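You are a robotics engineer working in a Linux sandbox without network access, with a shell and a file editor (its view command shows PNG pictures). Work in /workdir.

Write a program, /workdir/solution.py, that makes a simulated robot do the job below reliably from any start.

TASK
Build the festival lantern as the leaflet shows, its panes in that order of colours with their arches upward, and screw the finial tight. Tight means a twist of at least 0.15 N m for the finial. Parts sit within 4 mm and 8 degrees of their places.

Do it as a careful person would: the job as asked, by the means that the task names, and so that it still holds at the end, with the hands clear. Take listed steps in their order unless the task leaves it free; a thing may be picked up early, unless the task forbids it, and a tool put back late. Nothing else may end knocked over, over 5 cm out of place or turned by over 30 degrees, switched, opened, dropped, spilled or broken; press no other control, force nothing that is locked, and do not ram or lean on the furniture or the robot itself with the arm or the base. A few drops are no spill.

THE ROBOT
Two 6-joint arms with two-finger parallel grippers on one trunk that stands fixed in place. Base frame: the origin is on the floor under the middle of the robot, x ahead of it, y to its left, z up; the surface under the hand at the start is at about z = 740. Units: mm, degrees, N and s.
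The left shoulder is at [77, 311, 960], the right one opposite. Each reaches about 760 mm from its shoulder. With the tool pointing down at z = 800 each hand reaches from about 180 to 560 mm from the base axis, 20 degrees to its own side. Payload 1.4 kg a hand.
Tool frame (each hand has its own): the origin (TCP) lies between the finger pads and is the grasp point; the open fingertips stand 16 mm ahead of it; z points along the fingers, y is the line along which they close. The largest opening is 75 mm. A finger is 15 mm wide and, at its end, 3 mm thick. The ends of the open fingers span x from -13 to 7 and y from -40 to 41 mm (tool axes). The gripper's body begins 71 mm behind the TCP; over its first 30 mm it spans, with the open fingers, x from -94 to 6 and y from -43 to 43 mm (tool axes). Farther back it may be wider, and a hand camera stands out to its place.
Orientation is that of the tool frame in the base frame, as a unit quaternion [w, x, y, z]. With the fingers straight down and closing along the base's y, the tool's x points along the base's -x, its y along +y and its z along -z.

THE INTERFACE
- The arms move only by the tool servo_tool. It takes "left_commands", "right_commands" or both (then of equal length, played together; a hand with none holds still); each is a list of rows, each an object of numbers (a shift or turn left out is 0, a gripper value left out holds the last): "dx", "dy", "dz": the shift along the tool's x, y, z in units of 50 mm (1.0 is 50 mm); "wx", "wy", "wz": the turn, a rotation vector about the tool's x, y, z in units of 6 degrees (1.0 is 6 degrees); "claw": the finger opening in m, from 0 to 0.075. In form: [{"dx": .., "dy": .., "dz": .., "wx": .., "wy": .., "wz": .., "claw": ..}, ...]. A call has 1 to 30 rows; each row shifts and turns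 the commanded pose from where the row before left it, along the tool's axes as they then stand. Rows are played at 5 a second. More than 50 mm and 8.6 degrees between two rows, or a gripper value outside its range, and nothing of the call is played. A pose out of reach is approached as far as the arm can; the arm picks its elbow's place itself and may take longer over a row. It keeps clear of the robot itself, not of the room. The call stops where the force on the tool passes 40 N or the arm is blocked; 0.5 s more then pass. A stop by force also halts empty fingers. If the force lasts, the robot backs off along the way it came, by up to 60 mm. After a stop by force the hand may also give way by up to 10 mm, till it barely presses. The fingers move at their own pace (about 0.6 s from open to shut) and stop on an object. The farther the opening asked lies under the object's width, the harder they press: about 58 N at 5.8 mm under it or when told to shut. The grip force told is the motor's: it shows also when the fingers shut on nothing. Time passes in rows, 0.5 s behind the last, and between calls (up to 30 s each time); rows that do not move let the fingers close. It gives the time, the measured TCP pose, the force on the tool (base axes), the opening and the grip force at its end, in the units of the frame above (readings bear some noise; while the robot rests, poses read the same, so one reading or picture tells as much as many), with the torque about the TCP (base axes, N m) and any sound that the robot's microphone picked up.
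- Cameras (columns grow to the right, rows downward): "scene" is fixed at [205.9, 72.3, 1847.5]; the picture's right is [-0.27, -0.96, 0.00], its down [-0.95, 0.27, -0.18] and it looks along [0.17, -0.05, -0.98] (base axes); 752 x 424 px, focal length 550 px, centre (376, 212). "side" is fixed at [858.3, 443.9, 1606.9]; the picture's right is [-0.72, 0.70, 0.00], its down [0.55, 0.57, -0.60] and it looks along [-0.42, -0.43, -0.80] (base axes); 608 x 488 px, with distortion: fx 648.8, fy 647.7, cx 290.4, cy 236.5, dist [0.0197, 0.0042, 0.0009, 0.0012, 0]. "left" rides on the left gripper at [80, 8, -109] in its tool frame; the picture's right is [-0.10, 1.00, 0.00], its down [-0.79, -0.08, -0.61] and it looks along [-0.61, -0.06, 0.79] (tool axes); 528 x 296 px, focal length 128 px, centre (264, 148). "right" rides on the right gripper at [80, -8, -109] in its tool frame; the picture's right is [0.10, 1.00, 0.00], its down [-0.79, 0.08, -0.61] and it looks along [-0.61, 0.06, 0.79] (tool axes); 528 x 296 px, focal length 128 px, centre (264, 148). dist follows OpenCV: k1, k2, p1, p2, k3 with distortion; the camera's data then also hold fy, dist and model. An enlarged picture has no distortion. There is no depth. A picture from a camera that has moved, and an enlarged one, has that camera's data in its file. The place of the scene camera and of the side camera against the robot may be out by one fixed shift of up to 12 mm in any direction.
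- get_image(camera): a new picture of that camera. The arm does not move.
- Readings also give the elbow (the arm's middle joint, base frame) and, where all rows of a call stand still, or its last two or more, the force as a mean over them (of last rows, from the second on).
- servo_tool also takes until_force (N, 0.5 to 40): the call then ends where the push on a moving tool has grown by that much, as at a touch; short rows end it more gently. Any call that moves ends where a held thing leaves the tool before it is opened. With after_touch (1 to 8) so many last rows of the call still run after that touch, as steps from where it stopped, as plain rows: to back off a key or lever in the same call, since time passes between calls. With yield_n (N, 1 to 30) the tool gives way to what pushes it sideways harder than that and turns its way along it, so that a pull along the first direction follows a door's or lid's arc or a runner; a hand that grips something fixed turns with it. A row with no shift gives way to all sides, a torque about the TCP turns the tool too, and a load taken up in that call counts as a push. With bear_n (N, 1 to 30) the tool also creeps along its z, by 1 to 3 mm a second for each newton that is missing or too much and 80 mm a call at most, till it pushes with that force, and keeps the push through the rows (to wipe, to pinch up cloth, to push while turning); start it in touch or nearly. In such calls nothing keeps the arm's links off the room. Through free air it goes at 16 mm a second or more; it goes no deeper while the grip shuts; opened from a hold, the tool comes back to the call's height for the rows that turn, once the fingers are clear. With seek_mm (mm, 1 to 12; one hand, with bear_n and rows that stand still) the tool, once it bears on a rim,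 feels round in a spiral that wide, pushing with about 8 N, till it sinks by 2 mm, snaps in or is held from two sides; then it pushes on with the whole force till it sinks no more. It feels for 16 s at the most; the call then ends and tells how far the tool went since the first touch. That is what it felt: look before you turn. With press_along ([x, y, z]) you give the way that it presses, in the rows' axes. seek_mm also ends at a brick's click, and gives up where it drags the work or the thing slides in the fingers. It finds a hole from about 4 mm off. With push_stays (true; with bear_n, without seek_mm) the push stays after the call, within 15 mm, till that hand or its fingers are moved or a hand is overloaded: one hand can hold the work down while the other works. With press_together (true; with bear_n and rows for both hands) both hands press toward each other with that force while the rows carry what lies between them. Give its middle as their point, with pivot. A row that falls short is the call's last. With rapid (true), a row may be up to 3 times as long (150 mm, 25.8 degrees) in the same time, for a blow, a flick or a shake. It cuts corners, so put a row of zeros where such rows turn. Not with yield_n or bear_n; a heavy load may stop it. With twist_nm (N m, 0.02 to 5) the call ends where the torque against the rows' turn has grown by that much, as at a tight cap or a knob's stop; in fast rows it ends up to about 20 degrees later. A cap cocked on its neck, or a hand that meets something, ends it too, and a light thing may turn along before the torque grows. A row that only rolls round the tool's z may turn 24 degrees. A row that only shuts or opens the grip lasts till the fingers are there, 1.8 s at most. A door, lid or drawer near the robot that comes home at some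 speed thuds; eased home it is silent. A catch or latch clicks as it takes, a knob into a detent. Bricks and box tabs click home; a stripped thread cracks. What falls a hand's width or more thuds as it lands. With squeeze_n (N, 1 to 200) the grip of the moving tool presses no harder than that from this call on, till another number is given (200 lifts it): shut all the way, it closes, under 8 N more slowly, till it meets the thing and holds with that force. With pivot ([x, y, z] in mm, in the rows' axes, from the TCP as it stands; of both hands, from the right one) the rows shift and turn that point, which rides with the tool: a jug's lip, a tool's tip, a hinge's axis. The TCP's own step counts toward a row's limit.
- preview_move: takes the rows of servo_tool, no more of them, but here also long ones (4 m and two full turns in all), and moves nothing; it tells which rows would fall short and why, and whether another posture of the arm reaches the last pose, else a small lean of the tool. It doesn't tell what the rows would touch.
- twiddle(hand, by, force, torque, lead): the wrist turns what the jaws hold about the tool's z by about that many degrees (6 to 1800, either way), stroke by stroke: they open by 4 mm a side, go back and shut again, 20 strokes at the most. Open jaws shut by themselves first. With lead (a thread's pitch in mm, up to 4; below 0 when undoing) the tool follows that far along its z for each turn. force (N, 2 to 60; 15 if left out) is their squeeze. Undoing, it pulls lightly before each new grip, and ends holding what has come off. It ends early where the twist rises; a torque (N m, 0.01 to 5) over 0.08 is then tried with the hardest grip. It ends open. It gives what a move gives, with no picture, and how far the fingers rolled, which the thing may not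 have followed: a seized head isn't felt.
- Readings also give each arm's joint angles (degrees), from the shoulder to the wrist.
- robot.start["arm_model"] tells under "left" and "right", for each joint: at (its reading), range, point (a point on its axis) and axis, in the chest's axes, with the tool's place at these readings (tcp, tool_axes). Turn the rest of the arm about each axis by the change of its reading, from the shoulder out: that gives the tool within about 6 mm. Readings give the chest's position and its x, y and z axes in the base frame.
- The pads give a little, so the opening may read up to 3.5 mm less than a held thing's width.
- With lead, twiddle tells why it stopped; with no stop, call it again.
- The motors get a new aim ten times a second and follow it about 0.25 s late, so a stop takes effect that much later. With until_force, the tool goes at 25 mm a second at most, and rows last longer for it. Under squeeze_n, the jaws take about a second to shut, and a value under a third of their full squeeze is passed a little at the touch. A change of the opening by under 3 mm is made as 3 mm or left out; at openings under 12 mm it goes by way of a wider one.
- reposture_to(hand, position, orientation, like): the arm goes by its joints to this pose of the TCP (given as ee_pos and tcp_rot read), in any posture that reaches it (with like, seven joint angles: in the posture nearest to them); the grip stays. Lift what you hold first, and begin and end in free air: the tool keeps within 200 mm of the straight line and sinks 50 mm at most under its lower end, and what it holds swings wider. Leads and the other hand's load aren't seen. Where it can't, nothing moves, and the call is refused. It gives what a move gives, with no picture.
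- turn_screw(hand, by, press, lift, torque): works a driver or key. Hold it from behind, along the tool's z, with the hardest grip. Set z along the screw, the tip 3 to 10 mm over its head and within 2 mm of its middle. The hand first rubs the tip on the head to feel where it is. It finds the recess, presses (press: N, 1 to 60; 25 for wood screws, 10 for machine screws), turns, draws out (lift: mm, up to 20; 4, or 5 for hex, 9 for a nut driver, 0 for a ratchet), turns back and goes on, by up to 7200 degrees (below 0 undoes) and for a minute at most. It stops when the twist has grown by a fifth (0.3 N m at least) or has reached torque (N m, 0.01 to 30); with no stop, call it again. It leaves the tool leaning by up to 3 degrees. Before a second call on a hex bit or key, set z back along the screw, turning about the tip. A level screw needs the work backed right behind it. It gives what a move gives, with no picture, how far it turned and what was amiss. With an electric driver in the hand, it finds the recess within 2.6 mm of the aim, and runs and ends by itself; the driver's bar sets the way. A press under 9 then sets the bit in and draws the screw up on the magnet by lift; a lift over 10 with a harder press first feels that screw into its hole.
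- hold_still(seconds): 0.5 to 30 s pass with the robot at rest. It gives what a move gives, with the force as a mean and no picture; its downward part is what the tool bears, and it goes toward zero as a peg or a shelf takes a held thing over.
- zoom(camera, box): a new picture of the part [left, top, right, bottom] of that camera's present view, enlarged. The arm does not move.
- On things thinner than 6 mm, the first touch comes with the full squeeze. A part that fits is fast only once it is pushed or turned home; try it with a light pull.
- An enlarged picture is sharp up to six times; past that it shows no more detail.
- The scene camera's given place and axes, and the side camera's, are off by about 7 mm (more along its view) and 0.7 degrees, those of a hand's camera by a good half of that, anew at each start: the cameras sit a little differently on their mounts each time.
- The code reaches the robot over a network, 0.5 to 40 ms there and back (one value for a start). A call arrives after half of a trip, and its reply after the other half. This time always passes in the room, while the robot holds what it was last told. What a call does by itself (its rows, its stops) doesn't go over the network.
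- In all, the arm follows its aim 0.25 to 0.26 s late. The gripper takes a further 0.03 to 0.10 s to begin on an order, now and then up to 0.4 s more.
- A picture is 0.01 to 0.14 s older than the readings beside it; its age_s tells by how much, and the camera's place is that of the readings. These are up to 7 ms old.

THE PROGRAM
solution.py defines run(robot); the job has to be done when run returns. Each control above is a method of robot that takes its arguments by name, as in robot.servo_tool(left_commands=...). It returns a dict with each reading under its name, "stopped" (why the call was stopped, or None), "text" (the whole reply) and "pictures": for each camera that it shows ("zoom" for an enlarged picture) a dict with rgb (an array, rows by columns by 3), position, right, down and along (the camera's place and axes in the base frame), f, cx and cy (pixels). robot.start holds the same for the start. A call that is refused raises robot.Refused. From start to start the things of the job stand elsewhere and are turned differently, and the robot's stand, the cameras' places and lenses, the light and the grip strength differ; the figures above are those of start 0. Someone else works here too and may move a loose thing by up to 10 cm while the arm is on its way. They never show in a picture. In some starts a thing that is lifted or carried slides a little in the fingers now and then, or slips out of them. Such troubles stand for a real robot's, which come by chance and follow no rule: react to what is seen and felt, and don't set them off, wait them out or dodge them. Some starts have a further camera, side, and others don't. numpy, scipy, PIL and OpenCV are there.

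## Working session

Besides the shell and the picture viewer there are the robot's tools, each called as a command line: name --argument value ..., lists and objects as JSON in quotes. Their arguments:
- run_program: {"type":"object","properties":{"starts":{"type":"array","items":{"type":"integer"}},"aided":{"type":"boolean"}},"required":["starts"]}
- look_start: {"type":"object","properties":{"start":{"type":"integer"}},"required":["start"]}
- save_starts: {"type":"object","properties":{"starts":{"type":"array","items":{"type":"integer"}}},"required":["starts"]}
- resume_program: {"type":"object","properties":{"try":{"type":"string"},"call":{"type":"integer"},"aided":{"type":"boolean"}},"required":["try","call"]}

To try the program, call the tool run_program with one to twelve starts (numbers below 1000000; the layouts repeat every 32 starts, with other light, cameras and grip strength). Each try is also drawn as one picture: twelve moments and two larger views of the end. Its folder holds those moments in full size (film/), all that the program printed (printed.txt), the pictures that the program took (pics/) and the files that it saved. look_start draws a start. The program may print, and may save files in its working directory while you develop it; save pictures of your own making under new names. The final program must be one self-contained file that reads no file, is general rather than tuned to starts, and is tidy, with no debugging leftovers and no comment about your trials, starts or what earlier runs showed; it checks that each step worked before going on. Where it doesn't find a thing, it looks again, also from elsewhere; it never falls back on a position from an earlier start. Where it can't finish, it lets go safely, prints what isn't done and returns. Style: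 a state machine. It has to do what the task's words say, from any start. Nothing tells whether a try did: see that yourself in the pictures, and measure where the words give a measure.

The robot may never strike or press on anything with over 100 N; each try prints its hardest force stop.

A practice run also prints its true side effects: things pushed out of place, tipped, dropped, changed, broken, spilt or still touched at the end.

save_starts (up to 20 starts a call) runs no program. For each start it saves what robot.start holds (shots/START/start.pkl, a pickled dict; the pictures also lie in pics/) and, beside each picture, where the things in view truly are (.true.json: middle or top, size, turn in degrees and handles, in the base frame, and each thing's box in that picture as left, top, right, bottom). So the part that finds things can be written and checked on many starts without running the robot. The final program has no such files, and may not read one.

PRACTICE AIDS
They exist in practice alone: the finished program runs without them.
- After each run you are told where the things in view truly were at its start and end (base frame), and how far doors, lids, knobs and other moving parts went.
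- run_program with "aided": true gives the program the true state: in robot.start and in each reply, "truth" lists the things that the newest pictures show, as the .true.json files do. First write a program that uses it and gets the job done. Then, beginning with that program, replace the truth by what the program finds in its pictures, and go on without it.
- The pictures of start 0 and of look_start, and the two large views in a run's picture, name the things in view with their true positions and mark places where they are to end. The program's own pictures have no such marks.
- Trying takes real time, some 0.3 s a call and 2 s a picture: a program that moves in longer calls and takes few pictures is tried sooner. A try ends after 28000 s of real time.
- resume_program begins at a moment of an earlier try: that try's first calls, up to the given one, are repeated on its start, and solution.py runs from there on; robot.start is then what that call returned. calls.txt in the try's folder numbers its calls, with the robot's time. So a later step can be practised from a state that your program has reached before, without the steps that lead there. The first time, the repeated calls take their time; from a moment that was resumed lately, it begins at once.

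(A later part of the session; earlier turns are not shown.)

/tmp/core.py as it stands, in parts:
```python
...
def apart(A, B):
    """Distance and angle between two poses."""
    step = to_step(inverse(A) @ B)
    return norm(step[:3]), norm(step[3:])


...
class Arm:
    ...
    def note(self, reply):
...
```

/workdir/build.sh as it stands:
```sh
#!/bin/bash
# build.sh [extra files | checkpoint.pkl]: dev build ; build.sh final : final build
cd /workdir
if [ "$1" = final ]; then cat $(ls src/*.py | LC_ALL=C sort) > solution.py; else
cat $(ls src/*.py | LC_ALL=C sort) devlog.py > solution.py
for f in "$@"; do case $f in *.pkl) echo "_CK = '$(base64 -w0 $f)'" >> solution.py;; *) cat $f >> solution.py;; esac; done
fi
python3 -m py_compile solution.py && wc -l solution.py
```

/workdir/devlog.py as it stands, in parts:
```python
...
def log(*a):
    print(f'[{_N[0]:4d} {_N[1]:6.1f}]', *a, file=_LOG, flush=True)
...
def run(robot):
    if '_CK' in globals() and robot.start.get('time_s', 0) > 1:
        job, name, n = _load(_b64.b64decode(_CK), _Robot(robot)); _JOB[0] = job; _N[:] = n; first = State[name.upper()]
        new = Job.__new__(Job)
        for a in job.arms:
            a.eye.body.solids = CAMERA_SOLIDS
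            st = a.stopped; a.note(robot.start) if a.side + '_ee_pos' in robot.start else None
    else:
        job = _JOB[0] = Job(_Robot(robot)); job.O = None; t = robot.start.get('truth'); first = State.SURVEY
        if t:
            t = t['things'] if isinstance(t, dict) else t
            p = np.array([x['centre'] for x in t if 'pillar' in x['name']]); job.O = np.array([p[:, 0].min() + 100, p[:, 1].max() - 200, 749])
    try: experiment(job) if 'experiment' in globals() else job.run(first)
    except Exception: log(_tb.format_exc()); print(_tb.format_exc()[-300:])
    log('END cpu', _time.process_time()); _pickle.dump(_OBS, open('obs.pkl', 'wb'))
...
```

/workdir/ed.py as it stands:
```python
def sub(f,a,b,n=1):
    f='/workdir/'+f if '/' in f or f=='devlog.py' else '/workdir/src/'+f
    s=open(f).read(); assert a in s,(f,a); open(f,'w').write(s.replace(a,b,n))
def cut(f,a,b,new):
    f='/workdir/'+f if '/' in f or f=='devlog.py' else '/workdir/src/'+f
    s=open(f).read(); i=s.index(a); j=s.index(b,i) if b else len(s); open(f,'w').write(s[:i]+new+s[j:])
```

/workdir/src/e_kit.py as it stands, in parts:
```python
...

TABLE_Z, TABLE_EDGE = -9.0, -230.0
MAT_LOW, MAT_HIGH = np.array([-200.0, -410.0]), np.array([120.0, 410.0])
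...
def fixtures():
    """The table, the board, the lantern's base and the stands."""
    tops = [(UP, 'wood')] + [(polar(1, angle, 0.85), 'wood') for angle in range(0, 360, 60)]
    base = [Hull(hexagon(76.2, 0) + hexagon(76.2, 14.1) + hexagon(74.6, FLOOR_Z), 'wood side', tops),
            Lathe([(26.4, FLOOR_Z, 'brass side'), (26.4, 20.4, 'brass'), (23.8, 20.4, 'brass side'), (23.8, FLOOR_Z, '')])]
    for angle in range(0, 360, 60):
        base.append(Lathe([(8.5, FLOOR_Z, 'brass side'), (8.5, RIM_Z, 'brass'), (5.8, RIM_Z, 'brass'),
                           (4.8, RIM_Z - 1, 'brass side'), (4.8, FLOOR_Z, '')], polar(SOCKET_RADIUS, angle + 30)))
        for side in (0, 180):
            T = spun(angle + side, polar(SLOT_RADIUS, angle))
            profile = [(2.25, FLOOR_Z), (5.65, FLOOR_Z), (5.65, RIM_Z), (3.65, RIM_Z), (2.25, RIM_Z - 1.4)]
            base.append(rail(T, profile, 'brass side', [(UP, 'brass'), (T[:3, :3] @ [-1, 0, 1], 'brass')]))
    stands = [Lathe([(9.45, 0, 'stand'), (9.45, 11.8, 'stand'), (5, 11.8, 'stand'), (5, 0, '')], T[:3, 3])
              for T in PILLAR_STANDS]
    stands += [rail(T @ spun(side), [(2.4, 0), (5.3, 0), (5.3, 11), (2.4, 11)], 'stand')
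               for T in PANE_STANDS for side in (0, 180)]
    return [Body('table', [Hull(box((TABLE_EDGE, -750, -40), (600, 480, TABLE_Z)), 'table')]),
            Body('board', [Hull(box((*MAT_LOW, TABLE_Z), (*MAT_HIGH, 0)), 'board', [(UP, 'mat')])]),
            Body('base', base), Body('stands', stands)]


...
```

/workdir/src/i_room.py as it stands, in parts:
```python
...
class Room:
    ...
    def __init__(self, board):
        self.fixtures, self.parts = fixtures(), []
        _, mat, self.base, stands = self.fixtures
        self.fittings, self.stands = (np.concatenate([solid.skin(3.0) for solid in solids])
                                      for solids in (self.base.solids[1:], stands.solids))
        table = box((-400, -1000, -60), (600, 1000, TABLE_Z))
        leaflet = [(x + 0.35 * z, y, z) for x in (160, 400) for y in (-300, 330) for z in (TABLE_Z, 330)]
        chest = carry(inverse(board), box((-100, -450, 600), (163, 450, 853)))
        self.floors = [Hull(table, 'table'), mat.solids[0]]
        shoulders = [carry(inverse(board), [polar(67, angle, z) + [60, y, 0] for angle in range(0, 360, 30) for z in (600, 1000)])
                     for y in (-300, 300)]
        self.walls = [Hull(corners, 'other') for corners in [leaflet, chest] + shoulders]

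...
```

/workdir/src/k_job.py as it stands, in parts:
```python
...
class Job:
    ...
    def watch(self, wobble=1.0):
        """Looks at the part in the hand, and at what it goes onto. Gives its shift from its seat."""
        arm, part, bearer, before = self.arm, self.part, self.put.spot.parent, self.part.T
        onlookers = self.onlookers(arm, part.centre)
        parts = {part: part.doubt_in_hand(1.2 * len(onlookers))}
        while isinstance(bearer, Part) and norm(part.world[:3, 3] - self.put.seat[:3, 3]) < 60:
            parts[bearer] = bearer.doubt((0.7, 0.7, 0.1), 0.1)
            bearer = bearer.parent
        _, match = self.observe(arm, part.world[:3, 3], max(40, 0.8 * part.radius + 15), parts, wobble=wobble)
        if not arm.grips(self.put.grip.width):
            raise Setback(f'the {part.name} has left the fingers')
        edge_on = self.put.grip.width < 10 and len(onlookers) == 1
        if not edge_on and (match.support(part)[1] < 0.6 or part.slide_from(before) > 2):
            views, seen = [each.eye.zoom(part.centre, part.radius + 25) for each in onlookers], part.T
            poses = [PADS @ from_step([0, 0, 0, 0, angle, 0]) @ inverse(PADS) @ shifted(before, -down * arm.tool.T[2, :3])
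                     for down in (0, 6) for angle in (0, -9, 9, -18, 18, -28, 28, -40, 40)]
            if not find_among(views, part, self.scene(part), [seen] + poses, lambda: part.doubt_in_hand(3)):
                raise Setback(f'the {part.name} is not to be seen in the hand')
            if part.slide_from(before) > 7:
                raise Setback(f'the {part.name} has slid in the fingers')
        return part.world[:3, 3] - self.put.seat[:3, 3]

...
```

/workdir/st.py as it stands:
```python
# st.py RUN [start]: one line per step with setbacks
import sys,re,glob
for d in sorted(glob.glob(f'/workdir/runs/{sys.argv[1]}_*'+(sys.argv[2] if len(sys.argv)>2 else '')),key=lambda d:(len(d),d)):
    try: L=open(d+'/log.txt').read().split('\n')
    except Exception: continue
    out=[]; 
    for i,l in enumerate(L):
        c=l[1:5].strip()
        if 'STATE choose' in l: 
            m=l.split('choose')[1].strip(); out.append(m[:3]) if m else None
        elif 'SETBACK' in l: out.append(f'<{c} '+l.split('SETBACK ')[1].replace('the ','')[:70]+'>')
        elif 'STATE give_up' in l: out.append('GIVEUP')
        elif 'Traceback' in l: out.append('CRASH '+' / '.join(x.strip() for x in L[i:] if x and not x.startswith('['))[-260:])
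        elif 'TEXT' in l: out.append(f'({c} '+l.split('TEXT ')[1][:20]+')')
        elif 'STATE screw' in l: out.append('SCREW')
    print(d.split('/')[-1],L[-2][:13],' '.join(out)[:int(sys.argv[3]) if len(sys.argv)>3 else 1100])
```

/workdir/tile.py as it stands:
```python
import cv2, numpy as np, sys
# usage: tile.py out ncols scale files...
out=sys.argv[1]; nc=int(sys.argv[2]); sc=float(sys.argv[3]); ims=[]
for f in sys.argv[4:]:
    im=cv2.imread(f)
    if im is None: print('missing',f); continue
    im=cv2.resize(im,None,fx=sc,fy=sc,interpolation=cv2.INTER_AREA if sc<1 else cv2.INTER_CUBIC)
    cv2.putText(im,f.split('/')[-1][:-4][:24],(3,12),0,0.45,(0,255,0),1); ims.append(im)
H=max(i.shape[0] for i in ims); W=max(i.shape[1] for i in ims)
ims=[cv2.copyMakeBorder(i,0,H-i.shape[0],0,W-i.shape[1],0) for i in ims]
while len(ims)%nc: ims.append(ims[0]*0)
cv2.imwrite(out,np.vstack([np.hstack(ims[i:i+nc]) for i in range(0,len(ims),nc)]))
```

resume_program --try "027_start1" --call 913 --aided true

```text
start 1: the program ran to its end; ended at 773 s after 45 calls; force stops 0; side effects: none; picture: runs/028_start1/film.png
truly, at the start (base frame, mm): lantern pillar middle [365.0, 165.0, 802.0], turned -90.0 degrees; lantern pane middle [365.0, 292.0, 792.0], turned -90.0 degrees; lantern pillar middle [440.0, 165.0, 802.0], turned -90.0 degrees; lantern pane middle [440.0, 372.0, 792.0], turned -90.0 degrees; lantern pillar middle [515.0, 165.0, 802.0], turned -90.0 degrees; lantern pane middle [440.0, 292.0, 792.0], turned -90.0 degrees; lantern pillar middle [365.0, 220.0, 802.0], turned -90.0 degrees; lantern pane middle [515.0, 372.0, 792.0], turned -90.0 degrees; lantern pillar middle [440.0, 220.0, 802.0], turned -90.0 degrees; lantern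 pane middle [515.0, 292.0, 792.0], turned -90.0 degrees; lantern pillar middle [515.0, 220.0, 802.0], turned -90.0 degrees; lantern pane middle [365.0, 372.0, 792.0], turned -90.0 degrees; candle holder middle [267.0, -12.0, 757.0], turned 91.0 degrees; battery candle middle [245.0, -304.0, 770.0], turned -90.0 degrees; roof ring middle [519.0, -204.0, 755.0], turned 5.0 degrees; lantern dome middle [474.0, -363.0, 794.0], turned -86.0 degrees
truly, at the end (base frame, mm): lantern pillar middle [523.0, -13.0, 818.0], turned -112.0 degrees; lantern pane middle [365.0, 292.0, 792.0], turned -90.0 degrees; lantern pillar middle [523.0, 53.0, 818.0], turned -113.0 degrees; lantern pane middle [521.0, 19.0, 808.0], turned 90.0 degrees; lantern pillar middle [465.0, 86.0, 818.0], turned -109.0 degrees; lantern pane middle [452.0, 352.0, 772.0], turned 1.0 degrees; lantern pillar middle [466.0, -46.0, 818.0], turned -132.0 degrees; lantern pane middle [495.0, -29.0, 808.0], turned -150.0 degrees; lantern pillar middle [408.0, -13.0, 818.0], turned -125.0 degrees; lantern pane middle [515.0, 292.0, 792.0], turned -90.0 degrees; lantern pillar middle [408.0, 53.0, 818.0], turned -116.0 degrees; lantern pane middle [437.0, -30.0, 808.0], turned 150.0 degrees; candle holder middle [465.0, 20.0, 773.0], turned 141.0 degrees; battery candle middle [465.0, 21.0, 799.0], turned -162.0 degrees; roof ring middle [465.0, 20.0, 861.0], turned 90.0 degrees; lantern dome middle [466.0, 19.0, 905.0], turned -31.0 degrees
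Not done: bead, finial
```

```bash
cd /workdir && python3 st.py 028 1 1500; head -30 runs/028_start1/log.txt | cut -c1-200; head -5 runs/028_start1/calls.txt | cut -c1-200; sed -n 420,428p runs/027_start1/calls.txt | cut -c1-160;  sed -n 420,428p runs/028_start1/calls.txt | cut -c1-160; sed -n 910,916p runs/028_start1/calls.txt | cut -c1-160; sed -n 910,916p runs/027_start1/calls.txt | cut -c1-160
```

```text
028_start1 [ 949  764.8] dom (930 heard: thud) <930 carry right arm was stopped: stopped in row 13 (right hand): held thin> GIVEUP
[ 913  763.9] STATE choose dome
[ 913  763.9] STATE plan bead
[ 913  763.9]    take r at [ -76. -318.    1.] tilt37 w25.2 c1.4 q[ -1.  15. 153. -23.  86. -10.] | put r at [ -0.  -1. 179.] tilt30 w25.2 c11.7 q[39. 33. 72. 46. 89. -1.]
[ 913  763.9] STATE fetch bead
[ 914  750.6]    play r n19 claw 41.2  tcp [ -95.66 -318.69   89.05] err [-1.03  0.96  0.08] 0.31 F [-0.7 -0.2  0.1] M [0.04 0.03 0.  ] gap 40.8
[ 916  750.6]  obs255 r tcp [ -97.12 -318.56   89.52] d [ 0.85  0.37 -1.23  0.09 -0.06  0.22] sup 234/0.89 0.5s
[ 916  750.6]       bead [ -78.02 -318.66    0.99] ax[0.72 0.31] moved [-2.07 -0.28  0.14  1.47  7.44  5.52] sup 72/0.96
[ 918  750.6]  obs256 r tcp [ -97.27 -318.38   89.01] d [0.4  0.23 0.34 0.03 0.01 0.05] sup 217/0.86 0.4s
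[ 918  750.6]       bead [ -77.14 -318.32   -0.01] ax[0.01 0.  ] moved [-0.34  0.13 -0.01  0.    0.01  0.  ] sup 85/0.94
[ 919  753.1]    play r n5 claw None  tcp [ -91.47 -319.27   50.49] err [-1.54  1.17  0.06] 0.19 F [ 0.2 -0.4  0.7] M [0.03 0.   0.02] gap 40.8
[ 921  753.1]  obs257 r tcp [ -91.57 -319.36   50.89] d [-0.11 -0.08 -0.39 -0.03 -0.02 -0.04] sup 240/0.86 0.4s
[ 921  753.1]       bead [ -77.18 -318.36   -0.01] ax[0.02 0.  ] moved [-0.03 -0.04 -0.01 -0.    0.02  0.  ] sup 94/0.93
[ 922  755.2]    play r n6 claw None  tcp [ -82.14 -319.42   20.4 ] err [-0.64  0.03  0.82] 0.32 F [-0.2  0.5  0.3] M [0.   0.02 0.  ] gap 40.8
[ 924  755.2]  obs258 r tcp [ -82.12 -319.25   20.79] d [-0.22  0.17 -0.32 -0.09 -0.01 -0.03] sup 216/0.77 0.4s
[ 924  755.2]       bead [ -76.97 -318.43    0.  ] ax[0.02 0.01] moved [ 0.21 -0.09  0.   -0.    0.02 -0.  ] sup 84/0.75
[ 925  758.1]    play r n6 claw 0 {'squeeze_n': 30.0} tcp [ -81.72 -319.79   20.76] err [-0.24 -0.57  0.82] 0.26 F [ 0.5  0.5 -0.1] M [ 0.04 -0.01 -0.02] gap 24.0
[ 926  759.0]    play r n2 claw None  tcp [ -81.37 -320.38   23.87] err [-0.46 -0.5  -0.32] 0.43 F [-0.5  0.6 -0.8] M [ 0.01 -0.01  0.  ] gap 24.0
[ 927  760.5]    play r n5 claw None  tcp [ -81.33 -320.85   41.21] err [-0.44 -1.4   0.06] 0.45 F [-0.4  1.  -0.1] M [ 0.02 -0.01  0.  ] gap 24.0
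[ 929  760.5]  obs259 r tcp [ -81.61 -319.87   40.53] d [ 0.5   1.01  0.5  -0.07  0.08 -0.19] sup 234/0.81 0.4s
[ 929  760.5]       bead [ -76.85 -319.39   19.91] ax[0.45 0.1 ] moved [-0.05  0.04  0.16 -0.01  0.35 -0.  ] sup 62/0.77
[ 929  760.5] STATE carry bead
[ 930  764.8]    STOPPED stopped in row 13 (right hand): the held thing left the tool; the commanded pose is now the measured one
[ 930  764.8]    TEXT heard: thud
[ 930  764.8]    play r n20 claw None  tcp [ 34.12 -95.41 191.45] err [ 40.57 -96.96 -50.44] 7.30 F [-1.8 -0.4 -0.7] M [ 0.01 -0.02  0.02] gap 0.0
[ 930  764.8] SETBACK carry the right arm was stopped: stopped in row 13 (right hand): the held thing left the tool; the commanded pose is now the measured one
[ 930  764.8] PRINT Setback: the right arm was stopped: stopped in row 13 (right hand): the held thing left the tool; the commanded pose is now the measured one
[ 930  764.8] STATE recover bead
[ 930  764.8] STATE recover bead
[ 930  764.8] STATE search bead
[ 933  764.8]  obs260 r tcp [ 33.9  -95.44 192.52] d [-0.34  0.06 -1.03  0.08 -0.13 -0.03] sup 284/0.50 0.5s
1 0.0 s get_image
2 3.2 s servo_tool
3 8.6 s servo_tool
4 8.6 s get_image
5 8.6 s zoom
420 349.9 s get_image
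421 349.9 s zoom
422 350.6 s get_image
423 350.6 s zoom
424 357.6 s servo_tool
425 357.6 s get_image
426 357.6 s zoom
427 359.7 s servo_tool
428 359.7 s get_image
420 349.9 s get_image
421 349.9 s zoom
422 350.6 s get_image
423 350.6 s zoom
424 357.6 s servo_tool
425 357.6 s get_image
426 357.6 s zoom
427 359.7 s servo_tool
428 359.7 s get_image
910 743.8 s zoom
911 744.9 s get_image
912 744.9 s zoom
913 744.9 s zoom
914 750.6 s servo_tool
915 750.6 s get_image
916 750.7 s zoom
910 763.9 s zoom
911 765.0 s get_image
912 765.0 s zoom
913 765.0 s zoom
914 771.9 s servo_tool
915 771.9 s get_image
916 771.9 s zoom
```

View /workdir/runs/028_start1/film.png

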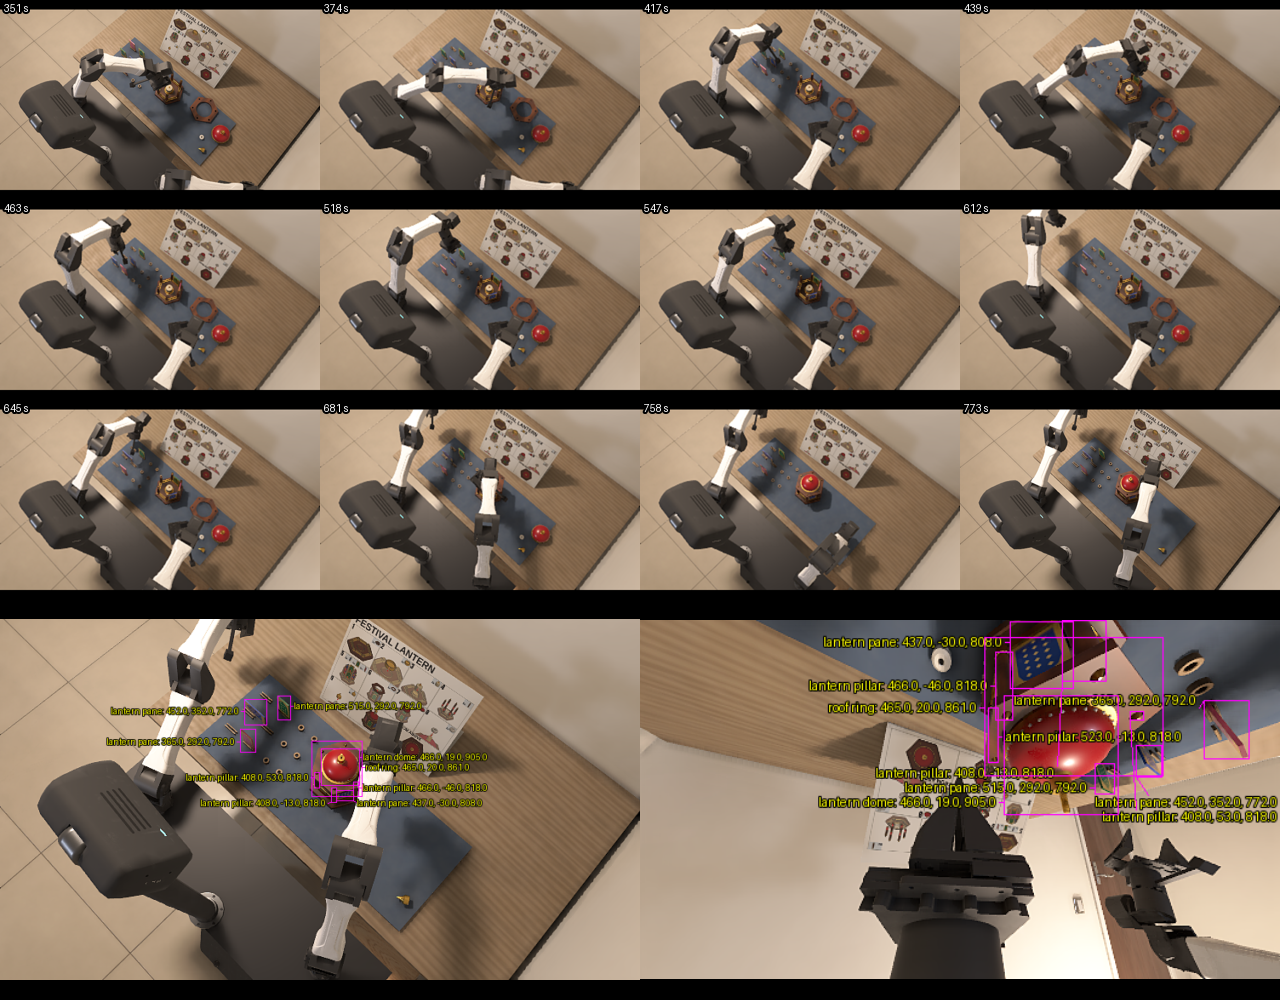

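```bash
cd /workdir; sed -n 30,70p runs/028_start1/log.txt | cut -c1-170; grep -h "held thing left" runs/0*/log.txt | grep -c STOPPED; for d in runs/01[3-9]_* runs/02[0-8]_*; do n=$(grep -c "STATE carry" $d/log.txt 2>/dev/null); s=$(grep -c "STOPPED.*held thing left" $d/log.txt 2>/dev/null); sl=$(grep -c "SETBACK.*slid" $d/log.txt 2>/dev/null); echo -n "${d#runs/}:$n/$s/$sl "; done
```

```text
[ 933  764.8]  obs260 r tcp [ 33.9  -95.44 192.52] d [-0.34  0.06 -1.03  0.08 -0.13 -0.03] sup 284/0.50 0.5s
[ 933  764.8] PRINT Setback: row 1 steps farther than a row can; nothing moved
[ 933  764.8] STATE recover bead
[ 933  764.8] STATE recover bead
[ 933  764.8] STATE search bead
[ 935  764.8]  obs261 r tcp [ 33.79 -95.42 192.57] d [ 0.05  0.07 -0.09  0.01 -0.02  0.01] sup 292/0.52 0.4s
[ 935  764.8] PRINT Setback: row 1 steps farther than a row can; nothing moved
[ 935  764.8] STATE recover bead
[ 935  764.8] STATE recover bead
[ 935  764.8] STATE search bead
[ 937  764.8]  obs262 r tcp [ 33.73 -95.42 192.53] d [ 0.07  0.02  0.01 -0.01 -0.02  0.01] sup 283/0.51 0.4s
[ 937  764.8] PRINT Setback: row 1 steps farther than a row can; nothing moved
[ 937  764.8] STATE recover bead
[ 937  764.8] STATE recover bead
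[ 937  764.8] STATE search bead
[ 939  764.8]  obs263 r tcp [ 33.65 -95.44 192.54] d [ 0.07  0.02 -0.05  0.   -0.01  0.  ] sup 284/0.51 0.4s
[ 939  764.8] PRINT Setback: row 1 steps farther than a row can; nothing moved
[ 939  764.8] STATE recover bead
[ 939  764.8] STATE recover bead
[ 939  764.8] STATE search bead
[ 941  764.8]  obs264 r tcp [ 33.64 -95.47 192.48] d [ 0.05 -0.02  0.04 -0.   -0.01 -0.  ] sup 284/0.51 0.4s
[ 941  764.8] PRINT Setback: row 1 steps farther than a row can; nothing moved
[ 941  764.8] STATE recover bead
[ 941  764.8] STATE recover bead
[ 941  764.8] STATE search bead
[ 943  764.8]  obs265 r tcp [ 33.6  -95.48 192.46] d [ 0.04 -0.    0.   -0.01 -0.01 -0.01] sup 279/0.50 0.4s
[ 943  764.8] PRINT Setback: row 1 steps farther than a row can; nothing moved
[ 943  764.8] STATE recover bead
[ 943  764.8] STATE recover bead
[ 943  764.8] STATE search bead
[ 945  764.8]  obs266 r tcp [ 33.52 -95.5  192.48] d [ 0.06  0.02 -0.07  0.01 -0.01  0.01] sup 299/0.54 0.4s
[ 945  764.8] PRINT Setback: row 1 steps farther than a row can; nothing moved
[ 945  764.8] STATE recover bead
[ 945  764.8] STATE recover bead
[ 945  764.8] STATE search bead
[ 947  764.8]  obs267 r tcp [ 33.49 -95.51 192.43] d [ 0.06  0.    0.03  0.   -0.    0.  ] sup 288/0.52 0.4s
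[ 947  764.8] PRINT Setback: row 1 steps farther than a row can; nothing moved
[ 947  764.8] STATE recover bead
[ 947  764.8] STATE recover bead
[ 947  764.8] STATE search bead
[ 949  764.8]  obs268 r tcp [ 33.48 -95.52 192.41] d [ 0.02 -0.01  0.01 -0.   -0.01  0.  ] sup 281/0.51 0.4s
4
013_start1:3/0/0 013_start2:3/0/0 013_start4:3/0/0 013_start6:3/0/0 013_start7:0/0/0 013_start9:0/0/0 014_start0:0/0/0 014_start1:0/0/0 014_start6:0/0/0 014_start9:0/0/0 015_start0:14/1/0 015_start1:14/0/0 015_start2:14/1/0 015_start4:14/0/0 015_start7:13/0/0 016_start0:8/0/0 016_start1:6/0/0 016_start2:6/0/0 016_start7:7/0/0 016_start9:1/0/0 017_start9:0/0/0 018_start0:15/0/0 018_start1:5/0/5 018_start6:15/0/0 018_start7:15/0/0 018_start9:15/0/0 019_start1:17/0/0 019_start6:19/0/2 019_start9:0/0/0 020_start1:1/0/0 021_start1:// 022_start1:// 023_start1:// 024_start1:// 025_start0:1/0/0 025_start1:1/0/0 025_start2:1/0/0 025_start4:1/0/0 025_start5:1/0/0 025_start9:1/0/0 026_start1:// 027_start1:18/1/0 028_start1:1/1/0 
```

```bash
cd /workdir && cat > /tmp/e.py <<'EOF'
from ed import *
sub('devlog.py', """            st = a.stopped; a.note(robot.start) if a.side + '_ee_pos' in robot.start else None
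""", """            st = a.stopped; a.note(robot.start) if a.side + '_ee_pos' in robot.start else None
            if apart(a.aim, a.read)[0] > 12: a.aim = a.read; job.witness = None; log('DIVERGED', a.side)
""")
EOF
python3 /tmp/e.py && ./build.sh runs/027_start1/ck0913_choose.pkl
```

```text
2026 solution.py
```

resume_program --try "027_start1" --call 913 --aided true

```text
start 1: the program ran to its end; ended at 823 s after 105 calls; force stops 0; side effects: lantern bead is still touched; picture: runs/029_start1/film.png
truly, at the start (base frame, mm): lantern pillar middle [365.0, 165.0, 802.0], turned -90.0 degrees; lantern pane middle [365.0, 292.0, 792.0], turned -90.0 degrees; lantern pillar middle [440.0, 165.0, 802.0], turned -90.0 degrees; lantern pane middle [440.0, 372.0, 792.0], turned -90.0 degrees; lantern pillar middle [515.0, 165.0, 802.0], turned -90.0 degrees; lantern pane middle [440.0, 292.0, 792.0], turned -90.0 degrees; lantern pillar middle [365.0, 220.0, 802.0], turned -90.0 degrees; lantern pane middle [515.0, 372.0, 792.0], turned -90.0 degrees; lantern pillar middle [440.0, 220.0, 802.0], turned -90.0 degrees; lantern pane middle [515.0, 292.0, 792.0], turned -90.0 degrees; lantern pillar middle [515.0, 220.0, 802.0], turned -90.0 degrees; lantern pane middle [365.0, 372.0, 792.0], turned -90.0 degrees; candle holder middle [267.0, -12.0, 757.0], turned 91.0 degrees; battery candle middle [245.0, -304.0, 770.0], turned -90.0 degrees; roof ring middle [519.0, -204.0, 755.0], turned 5.0 degrees; lantern dome middle [474.0, -363.0, 794.0], turned -86.0 degrees
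truly, at the end (base frame, mm): lantern pillar middle [523.0, -13.0, 818.0], turned -112.0 degrees; lantern pane middle [365.0, 292.0, 792.0], turned -90.0 degrees; lantern pillar middle [523.0, 53.0, 818.0], turned -113.0 degrees; lantern pillar middle [465.0, 86.0, 818.0], turned -109.0 degrees; lantern pane middle [452.0, 352.0, 772.0], turned 1.0 degrees; lantern pillar middle [466.0, -46.0, 818.0], turned -132.0 degrees; lantern pane middle [495.0, -29.0, 808.0], turned -150.0 degrees; lantern pillar middle [408.0, -13.0, 818.0], turned -125.0 degrees; lantern pane middle [515.0, 292.0, 792.0], turned -90.0 degrees; lantern pillar middle [408.0, 53.0, 818.0], turned -116.0 degrees; lantern pane middle [437.0, -30.0, 808.0], turned 150.0 degrees; candle holder middle [465.0, 20.0, 773.0], turned 141.0 degrees; battery candle middle [465.0, 21.0, 799.0], turned -162.0 degrees; roof ring middle [465.0, 20.0, 861.0], turned 90.0 degrees; lantern dome middle [466.0, 20.0, 905.0], turned -31.0 degrees; finial bead middle [465.0, 20.0, 978.0], turned -86.0 degrees
Not done: bead, finial
```

```bash
cd /workdir && python3 st.py 029 1 900; grep -v "obs[0-9]" runs/029_start1/log.txt | sed -n 18,80p | cut -c1-190
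```

```text
029_start1 [1018  822.2] dom <940 carry bead is not to be seen in hand> <948 carry bead is not to be seen in hand> <956 carry bead is not to be seen in hand> <962 carry bead is not to be seen in hand> <980 fit bead is not to be seen in hand> <988 carry bead is not to be seen in hand> <994 carry bead is not to be seen in hand> <1002 carry bead is not to be seen in hand> <1010 carry bead is not to be seen in hand> <1018 carry bead is not to be seen in hand> GIVEUP
[ 930  765.9]    play r n20 claw None  tcp [ -3.96  -3.29 239.17] err [-1.25 -1.59 -1.16] 0.36 F [1.2 1.9 0.5] M [-0.01  0.05  0.02] gap 23.6
[ 931  771.0]    play l n22 claw 75  tcp [-130.47  137.05  219.08] err [-0.35  3.13  2.58] 0.44 F [ 0.3 -0.7 -0.4] M [-0.02 -0.02  0.05] gap 75.2
[ 938  771.0]       bead [ -0.79   0.36 219.29] ax[-0.11  0.04] | est-true [ 0.16 -0.67  0.44] tilt 1 moved [ 0.02 -0.01 -0.01 -0.02  0.04  0.  ] sup 32/0.41
[ 938  771.0]       dome [  1.06  -1.03 111.5 ] ax[-0.26 -0.07] | est-true [-0.14 -0.08  0.5 ] tilt 0 moved [ 0.34 -0.68  0.04 -0.01 -0.01  0.  ] sup 143/0.61
[ 938  771.0]       ring [  0.54   0.04 106.42] ax[-0.07 -0.06] | est-true [0.54 0.03 0.42] tilt 0 moved [-0.82  1.29  0.02  0.01  0.01  0.02] sup 60/0.70
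[ 940  771.0] SETBACK carry the bead is not to be seen in the hand
[ 940  771.0] PRINT Setback: the bead is not to be seen in the hand
[ 940  771.0] STATE recover bead
[ 940  771.0] STATE recover bead
[ 941  775.1]    play r n4 claw None  tcp [ -5.1   -2.38 224.4 ] err [-1.32 -1.18 -0.55] 0.60 F [0.2 0.4 0.9] M [0.   0.01 0.03] gap 23.6
[ 942  776.6]    play r n5 claw None  tcp [ -3.23  -1.16 241.44] err [0.6  0.32 1.3 ] 0.08 F [0.7 0.2 0.6] M [ 0.    0.02 -0.04] gap 23.6
[ 942  776.6] STATE plan bead
[ 942  776.6] STATE carry bead
[ 943  778.2]    play r n4 claw None  tcp [ -2.23  -3.36 240.34] err [-0.29 -0.22 -1.54] 0.48 F [1.4 0.3 0.9] M [ 0.   -0.02  0.02] gap 23.6
[ 946  778.2]       bead [  3.1   -1.36 220.13] ax[-0.1   0.06] | est-true [ 0.06 -0.38  0.28] tilt 1 moved [ 0.01  0.01 -0.01 -0.01  0.07 -0.  ] sup 28/0.36
[ 946  778.2]       dome [  1.4   -0.99 111.55] ax[-0.31 -0.05] | est-true [ 0.16 -0.03  0.55] tilt 0 moved [ 0.29 -0.04  0.03 -0.03 -0.02 -0.  ] sup 154/0.66
[ 946  778.2]       ring [  0.7   -0.16 106.44] ax[-0.1  -0.04] | est-true [ 0.69 -0.16  0.44] tilt 0 moved [-0.06  0.81  0.02 -0.01  0.03  0.03] sup 50/0.67
[ 948  778.2] SETBACK carry the bead is not to be seen in the hand
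[ 948  778.2] PRINT Setback: the bead is not to be seen in the hand
[ 948  778.2] STATE recover bead
[ 948  778.2] STATE recover bead
[ 949  781.1]    play r n5 claw None  tcp [ -1.68  -4.39 225.26] err [-1.32 -0.66 -0.48] 0.38 F [0.5 0.9 0.4] M [-0.01  0.02  0.01] gap 23.6
[ 950  782.6]    play r n5 claw None  tcp [  0.42  -3.5  242.91] err [0.94 0.29 1.96] 0.24 F [-0.9 -1.  -0.3] M [ 0.   -0.03  0.01] gap 23.6
[ 950  782.6] STATE plan bead
[ 950  782.6] STATE carry bead
[ 951  784.3]    play r n4 claw None  tcp [ -2.58  -4.28 241.73] err [ 0.31 -1.26 -0.99] 0.45 F [0.7 0.  0.5] M [-0.01 -0.02 -0.01] gap 23.6
[ 954  784.3]       bead [  1.53  -1.56 221.73] ax[-0.43 -0.17] | est-true [-0.55 -0.61 -0.12] tilt 1 moved [ 0.06  0.01  0.01 -0.   -0.28 -0.  ] sup 28/0.35
[ 954  784.3]       dome [  1.39  -0.68 111.55] ax[-0.39 -0.07] | est-true [0.09 0.26 0.55] tilt 0 moved [ 0.48 -0.15  0.   -0.03 -0.04  0.  ] sup 158/0.72
[ 954  784.3]       ring [  0.32  -0.19 106.43] ax[-0.13 -0.04] | est-true [ 0.31 -0.2   0.43] tilt 0 moved [ 0.14  0.23 -0.   -0.03  0.01  0.01] sup 51/0.71
[ 956  784.3] SETBACK carry the bead is not to be seen in the hand
[ 956  784.3] PRINT Setback: the bead is not to be seen in the hand
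[ 956  784.3] STATE recover bead
[ 956  784.3] STATE recover bead
[ 956  784.3] STATE plan bead
[ 956  784.3] STATE carry bead
[ 957  787.2]    play r n4 claw None  tcp [ -2.14  -4.2  242.27] err [ 1.36 -1.42  0.89] 0.32 F [-1.1  0.2 -0.5] M [-0.01  0.01  0.02] gap 23.6
[ 960  787.2]       bead [  2.03  -0.97 222.69] ax[-0.23  0.01] | est-true [-0.03 -1.    0.84] tilt 1 moved [-0.03 -0.01 -0.03 -0.    0.28  0.  ] sup 29/0.37
[ 960  787.2]       dome [  1.6   -0.72 111.55] ax[-0.43 -0.09] | est-true [0.26 0.21 0.55] tilt 0 moved [ 0.09 -0.08  0.   -0.02 -0.02  0.  ] sup 154/0.75
[ 960  787.2]       ring [  0.42  -0.27 106.44] ax[-0.15 -0.05] | est-true [ 0.41 -0.28  0.44] tilt 0 moved [ 0.07 -0.03  0.   -0.02  0.   -0.  ] sup 47/0.68
[ 962  787.2] SETBACK carry the bead is not to be seen in the hand
[ 962  787.2] PRINT Setback: the bead is not to be seen in the hand
[ 962  787.2] STATE recover bead
[ 962  787.2] STATE recover bead
[ 962  787.2] STATE plan bead
[ 962  787.2] STATE carry bead
[ 963  790.1]    play r n4 claw None  tcp [ -3.59  -4.3  242.24] err [ 0.19 -1.62 -0.12] 0.35 F [-0.6  0.2 -1.1] M [-0.04  0.01 -0.01] gap 23.6
[ 966  790.1]       bead [  0.16  -1.31 221.74] ax[0.07 0.33] | est-true [ 0.13 -1.29  0.89] tilt 1 moved [-0.13 -0.05 -0.14 -0.03  0.72  0.  ] sup 30/0.37
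[ 966  790.1]       dome [  1.88  -0.67 111.55] ax[-0.52 -0.13] | est-true [0.47 0.23 0.55] tilt 0 moved [ 0.25 -0.07 -0.   -0.03 -0.04 -0.  ] sup 167/0.77
[ 966  790.1]       ring [  0.52  -0.4  106.43] ax[-0.19 -0.07] | est-true [ 0.5  -0.41  0.43] tilt 0 moved [ 0.15  0.53 -0.   -0.04  0.    0.01] sup 45/0.65
[ 968  790.1] STATE fit bead
[ 969  793.0]    play r n6 claw None  tcp [ -3.82  -3.59 224.98] err [-0.45 -1.11 -0.15] 0.41 F [1.4 0.4 1. ] M [-0.02  0.02 -0.02] gap 23.6
[ 972  793.0]       bead [  0.42  -0.06 204.76] ax[-2.01 -1.38] | est-true [ 0.14 -0.26  0.91] tilt 1 moved [ 0.41  0.06  0.32  0.   -2.4  -0.  ] sup 28/0.34
[ 972  793.0]       dome [  1.57  -0.66 111.54] ax[-0.57 -0.19] | est-true [0.12 0.19 0.54] tilt 0 moved [-0.06  0.12 -0.   -0.01 -0.03  0.  ] sup 189/0.63
[ 972  793.0]       ring [  0.34  -0.4  106.43] ax[-0.21 -0.11] | est-true [ 0.31 -0.41  0.43] tilt 0 moved [-0.04 -0.06 -0.01 -0.04 -0.03 -0.01] sup 61/0.72
[ 975  795.6]    play r n3 claw None  tcp [ -3.15  -4.49 217.46] err [ 0.3  -1.51 -0.34] 0.47 F [0.2 0.9 0.2] M [ 0.    0.   -0.01] gap 23.6
[ 978  795.6]       bead [  0.64  -0.22 197.91] ax[-1.15 -0.74] | est-true [ 0.47 -0.34  0.06] tilt 1 moved [-0.04  0.05 -0.05 -0.    0.48  0.  ] sup 27/0.32
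[ 978  795.6]       dome [  1.66  -0.69 111.5 ] ax[-0.64 -0.27] | est-true [ 0.16 -0.9   0.5 ] tilt 0 moved [ 0.   -0.05 -0.01 -0.02 -0.04  0.  ] sup 178/0.58
[ 978  795.6]       ring [  0.38  -0.4  106.4 ] ax[-0.25 -0.17] | est-true [ 0.36 -0.41  0.4 ] tilt 0 moved [-0.   -0.12 -0.03 -0.06 -0.03 -0.02] sup 72/0.76
[ 980  795.6] SETBACK fit the bead is not to be seen in the hand
[ 980  795.6] PRINT Setback: the bead is not to be seen in the hand
[ 980  795.6] STATE recover bead
[ 980  795.6] STATE recover bead
[ 981  798.1]    play r n3 claw None  tcp [ -2.66  -2.95 225.03] err [ 1.16 -0.45  1.69] 0.04 F [-0.7 -1.1 -0.9] M [ 0.    0.02 -0.03] gap 23.6
```

```bash
cd /workdir && ls runs/029_start1/o*.jpg | tail -12 | tr '\n' ' '; grep -n "obs[0-9]" runs/029_start1/log.txt | sed -n 9,14p | cut -c1-60; python3 tile.py /tmp/t.png 1 1.0 runs/029_start1/o262.jpg runs/029_start1/o267.jpg
```

```text
runs/029_start1/o262.jpg runs/029_start1/o263.jpg runs/029_start1/o264.jpg runs/029_start1/o265.jpg runs/029_start1/o266.jpg runs/029_start1/o267.jpg runs/029_start1/o268.jpg runs/029_start1/o269.jpg runs/029_start1/o270.jpg runs/029_start1/o271.jpg runs/029_start1/o272.jpg runs/029_start1/o273.jpg 40:[ 946  778.2]  obs263 r tcp [ -0.8   -4.63 240.28] d [-0.
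53:[ 954  784.3]  obs264 r tcp [ -2.45  -4.89 241.85] d [ 0.
64:[ 960  787.2]  obs265 r tcp [ -1.93  -4.29 242.84] d [-0.
75:[ 966  790.1]  obs266 r tcp [ -3.81  -4.58 242.  ] d [ 0.
81:[ 972  793.0]  obs267 r tcp [ -3.86  -3.67 224.65] d [ 0.
86:[ 978  795.6]  obs268 r tcp [ -3.55  -3.77 217.93] d [-0.
```

View /tmp/t.png

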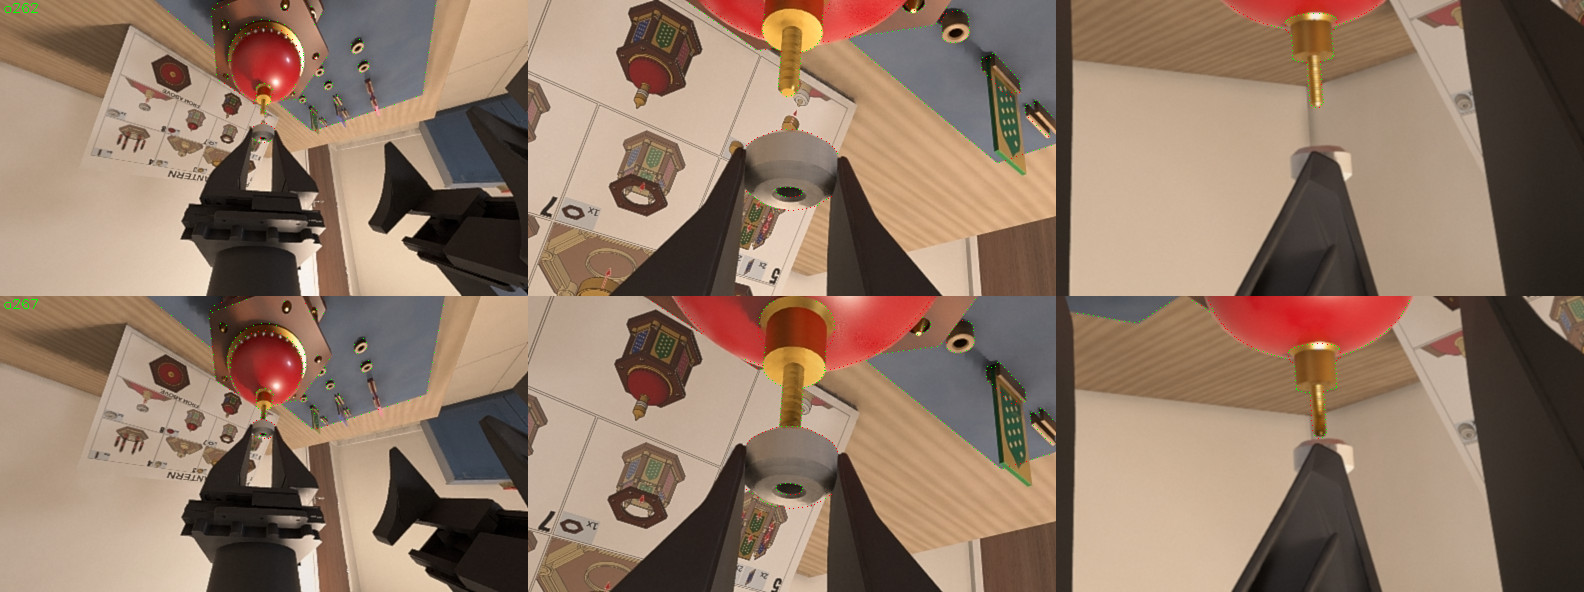

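```bash
cd /workdir && cat > /tmp/e.py <<'EOF'
from ed import *
sub('src/e_kit.py', "(600, 480, TABLE_Z)), 'table')", "(LEAFLET_X + 15, 480, TABLE_Z)), 'table')")
sub('src/e_kit.py', "TABLE_Z, TABLE_EDGE = -9.0, -230.0", "TABLE_Z, TABLE_EDGE, LEAFLET_X = -9.0, -230.0, 160.0")
sub('src/i_room.py', "for x in (160, 400)", "for x in (LEAFLET_X, 400)")
sub('src/k_job.py', """        edge_on = self.put.grip.width < 10 and len(onlookers) == 1
        if not edge_on and (""", """        faint = part.name == 'bead' or (self.put.grip.width < 10 and len(onlookers) == 1)   # white on white, or edge on
        if not faint and (""")
sub('devlog.py', """        new = Job.__new__(Job)
""", """        job.room.fixtures[0].solids = fixtures()[0].solids
""")
EOF
python3 /tmp/e.py && ./build.sh runs/027_start1/ck0913_choose.pkl
```

```text
2026 solution.py
```

resume_program --try "027_start1" --call 913 --aided true

```text
start 1: the program ran to its end; ended at 949 s after 194 calls; force stops 0; side effects: lantern finial is still touched; picture: runs/030_start1/film.png
truly, at the start (base frame, mm): lantern pillar middle [365.0, 165.0, 802.0], turned -90.0 degrees; lantern pane middle [365.0, 292.0, 792.0], turned -90.0 degrees; lantern pillar middle [440.0, 165.0, 802.0], turned -90.0 degrees; lantern pane middle [440.0, 372.0, 792.0], turned -90.0 degrees; lantern pillar middle [515.0, 165.0, 802.0], turned -90.0 degrees; lantern pane middle [440.0, 292.0, 792.0], turned -90.0 degrees; lantern pillar middle [365.0, 220.0, 802.0], turned -90.0 degrees; lantern pane middle [515.0, 372.0, 792.0], turned -90.0 degrees; lantern pillar middle [440.0, 220.0, 802.0], turned -90.0 degrees; lantern pane middle [515.0, 292.0, 792.0], turned -90.0 degrees; lantern pillar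 middle [515.0, 220.0, 802.0], turned -90.0 degrees; lantern pane middle [365.0, 372.0, 792.0], turned -90.0 degrees; candle holder middle [267.0, -12.0, 757.0], turned 91.0 degrees; battery candle middle [245.0, -304.0, 770.0], turned -90.0 degrees; roof ring middle [519.0, -204.0, 755.0], turned 5.0 degrees; lantern dome middle [474.0, -363.0, 794.0], turned -86.0 degrees
truly, at the end (base frame, mm): lantern pillar middle [523.0, -13.0, 818.0], turned -112.0 degrees; lantern pane middle [365.0, 292.0, 792.0], turned -90.0 degrees; lantern pillar middle [523.0, 53.0, 818.0], turned -113.0 degrees; lantern pane middle [521.0, 19.0, 808.0], turned 90.0 degrees; lantern pillar middle [465.0, 86.0, 818.0], turned -109.0 degrees; lantern pane middle [452.0, 352.0, 772.0], turned -67.0 degrees; lantern pillar middle [466.0, -46.0, 818.0], turned -132.0 degrees; lantern pane middle [495.0, -29.0, 808.0], turned -150.0 degrees; lantern pillar middle [408.0, -13.0, 818.0], turned -125.0 degrees; lantern pane middle [515.0, 292.0, 792.0], turned -90.0 degrees; lantern pillar middle [408.0, 53.0, 818.0], turned -116.0 degrees; lantern pane middle [437.0, -30.0, 808.0], turned 150.0 degrees; roof ring middle [465.0, 20.0, 861.0], turned 90.0 degrees; lantern dome middle [466.0, 19.0, 905.0], turned -31.0 degrees; finial bead middle [466.0, 20.0, 935.0], turned -74.0 degrees; finial middle [412.0, -167.0, 759.0], turned 62.0 degrees
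Not done: finial
```

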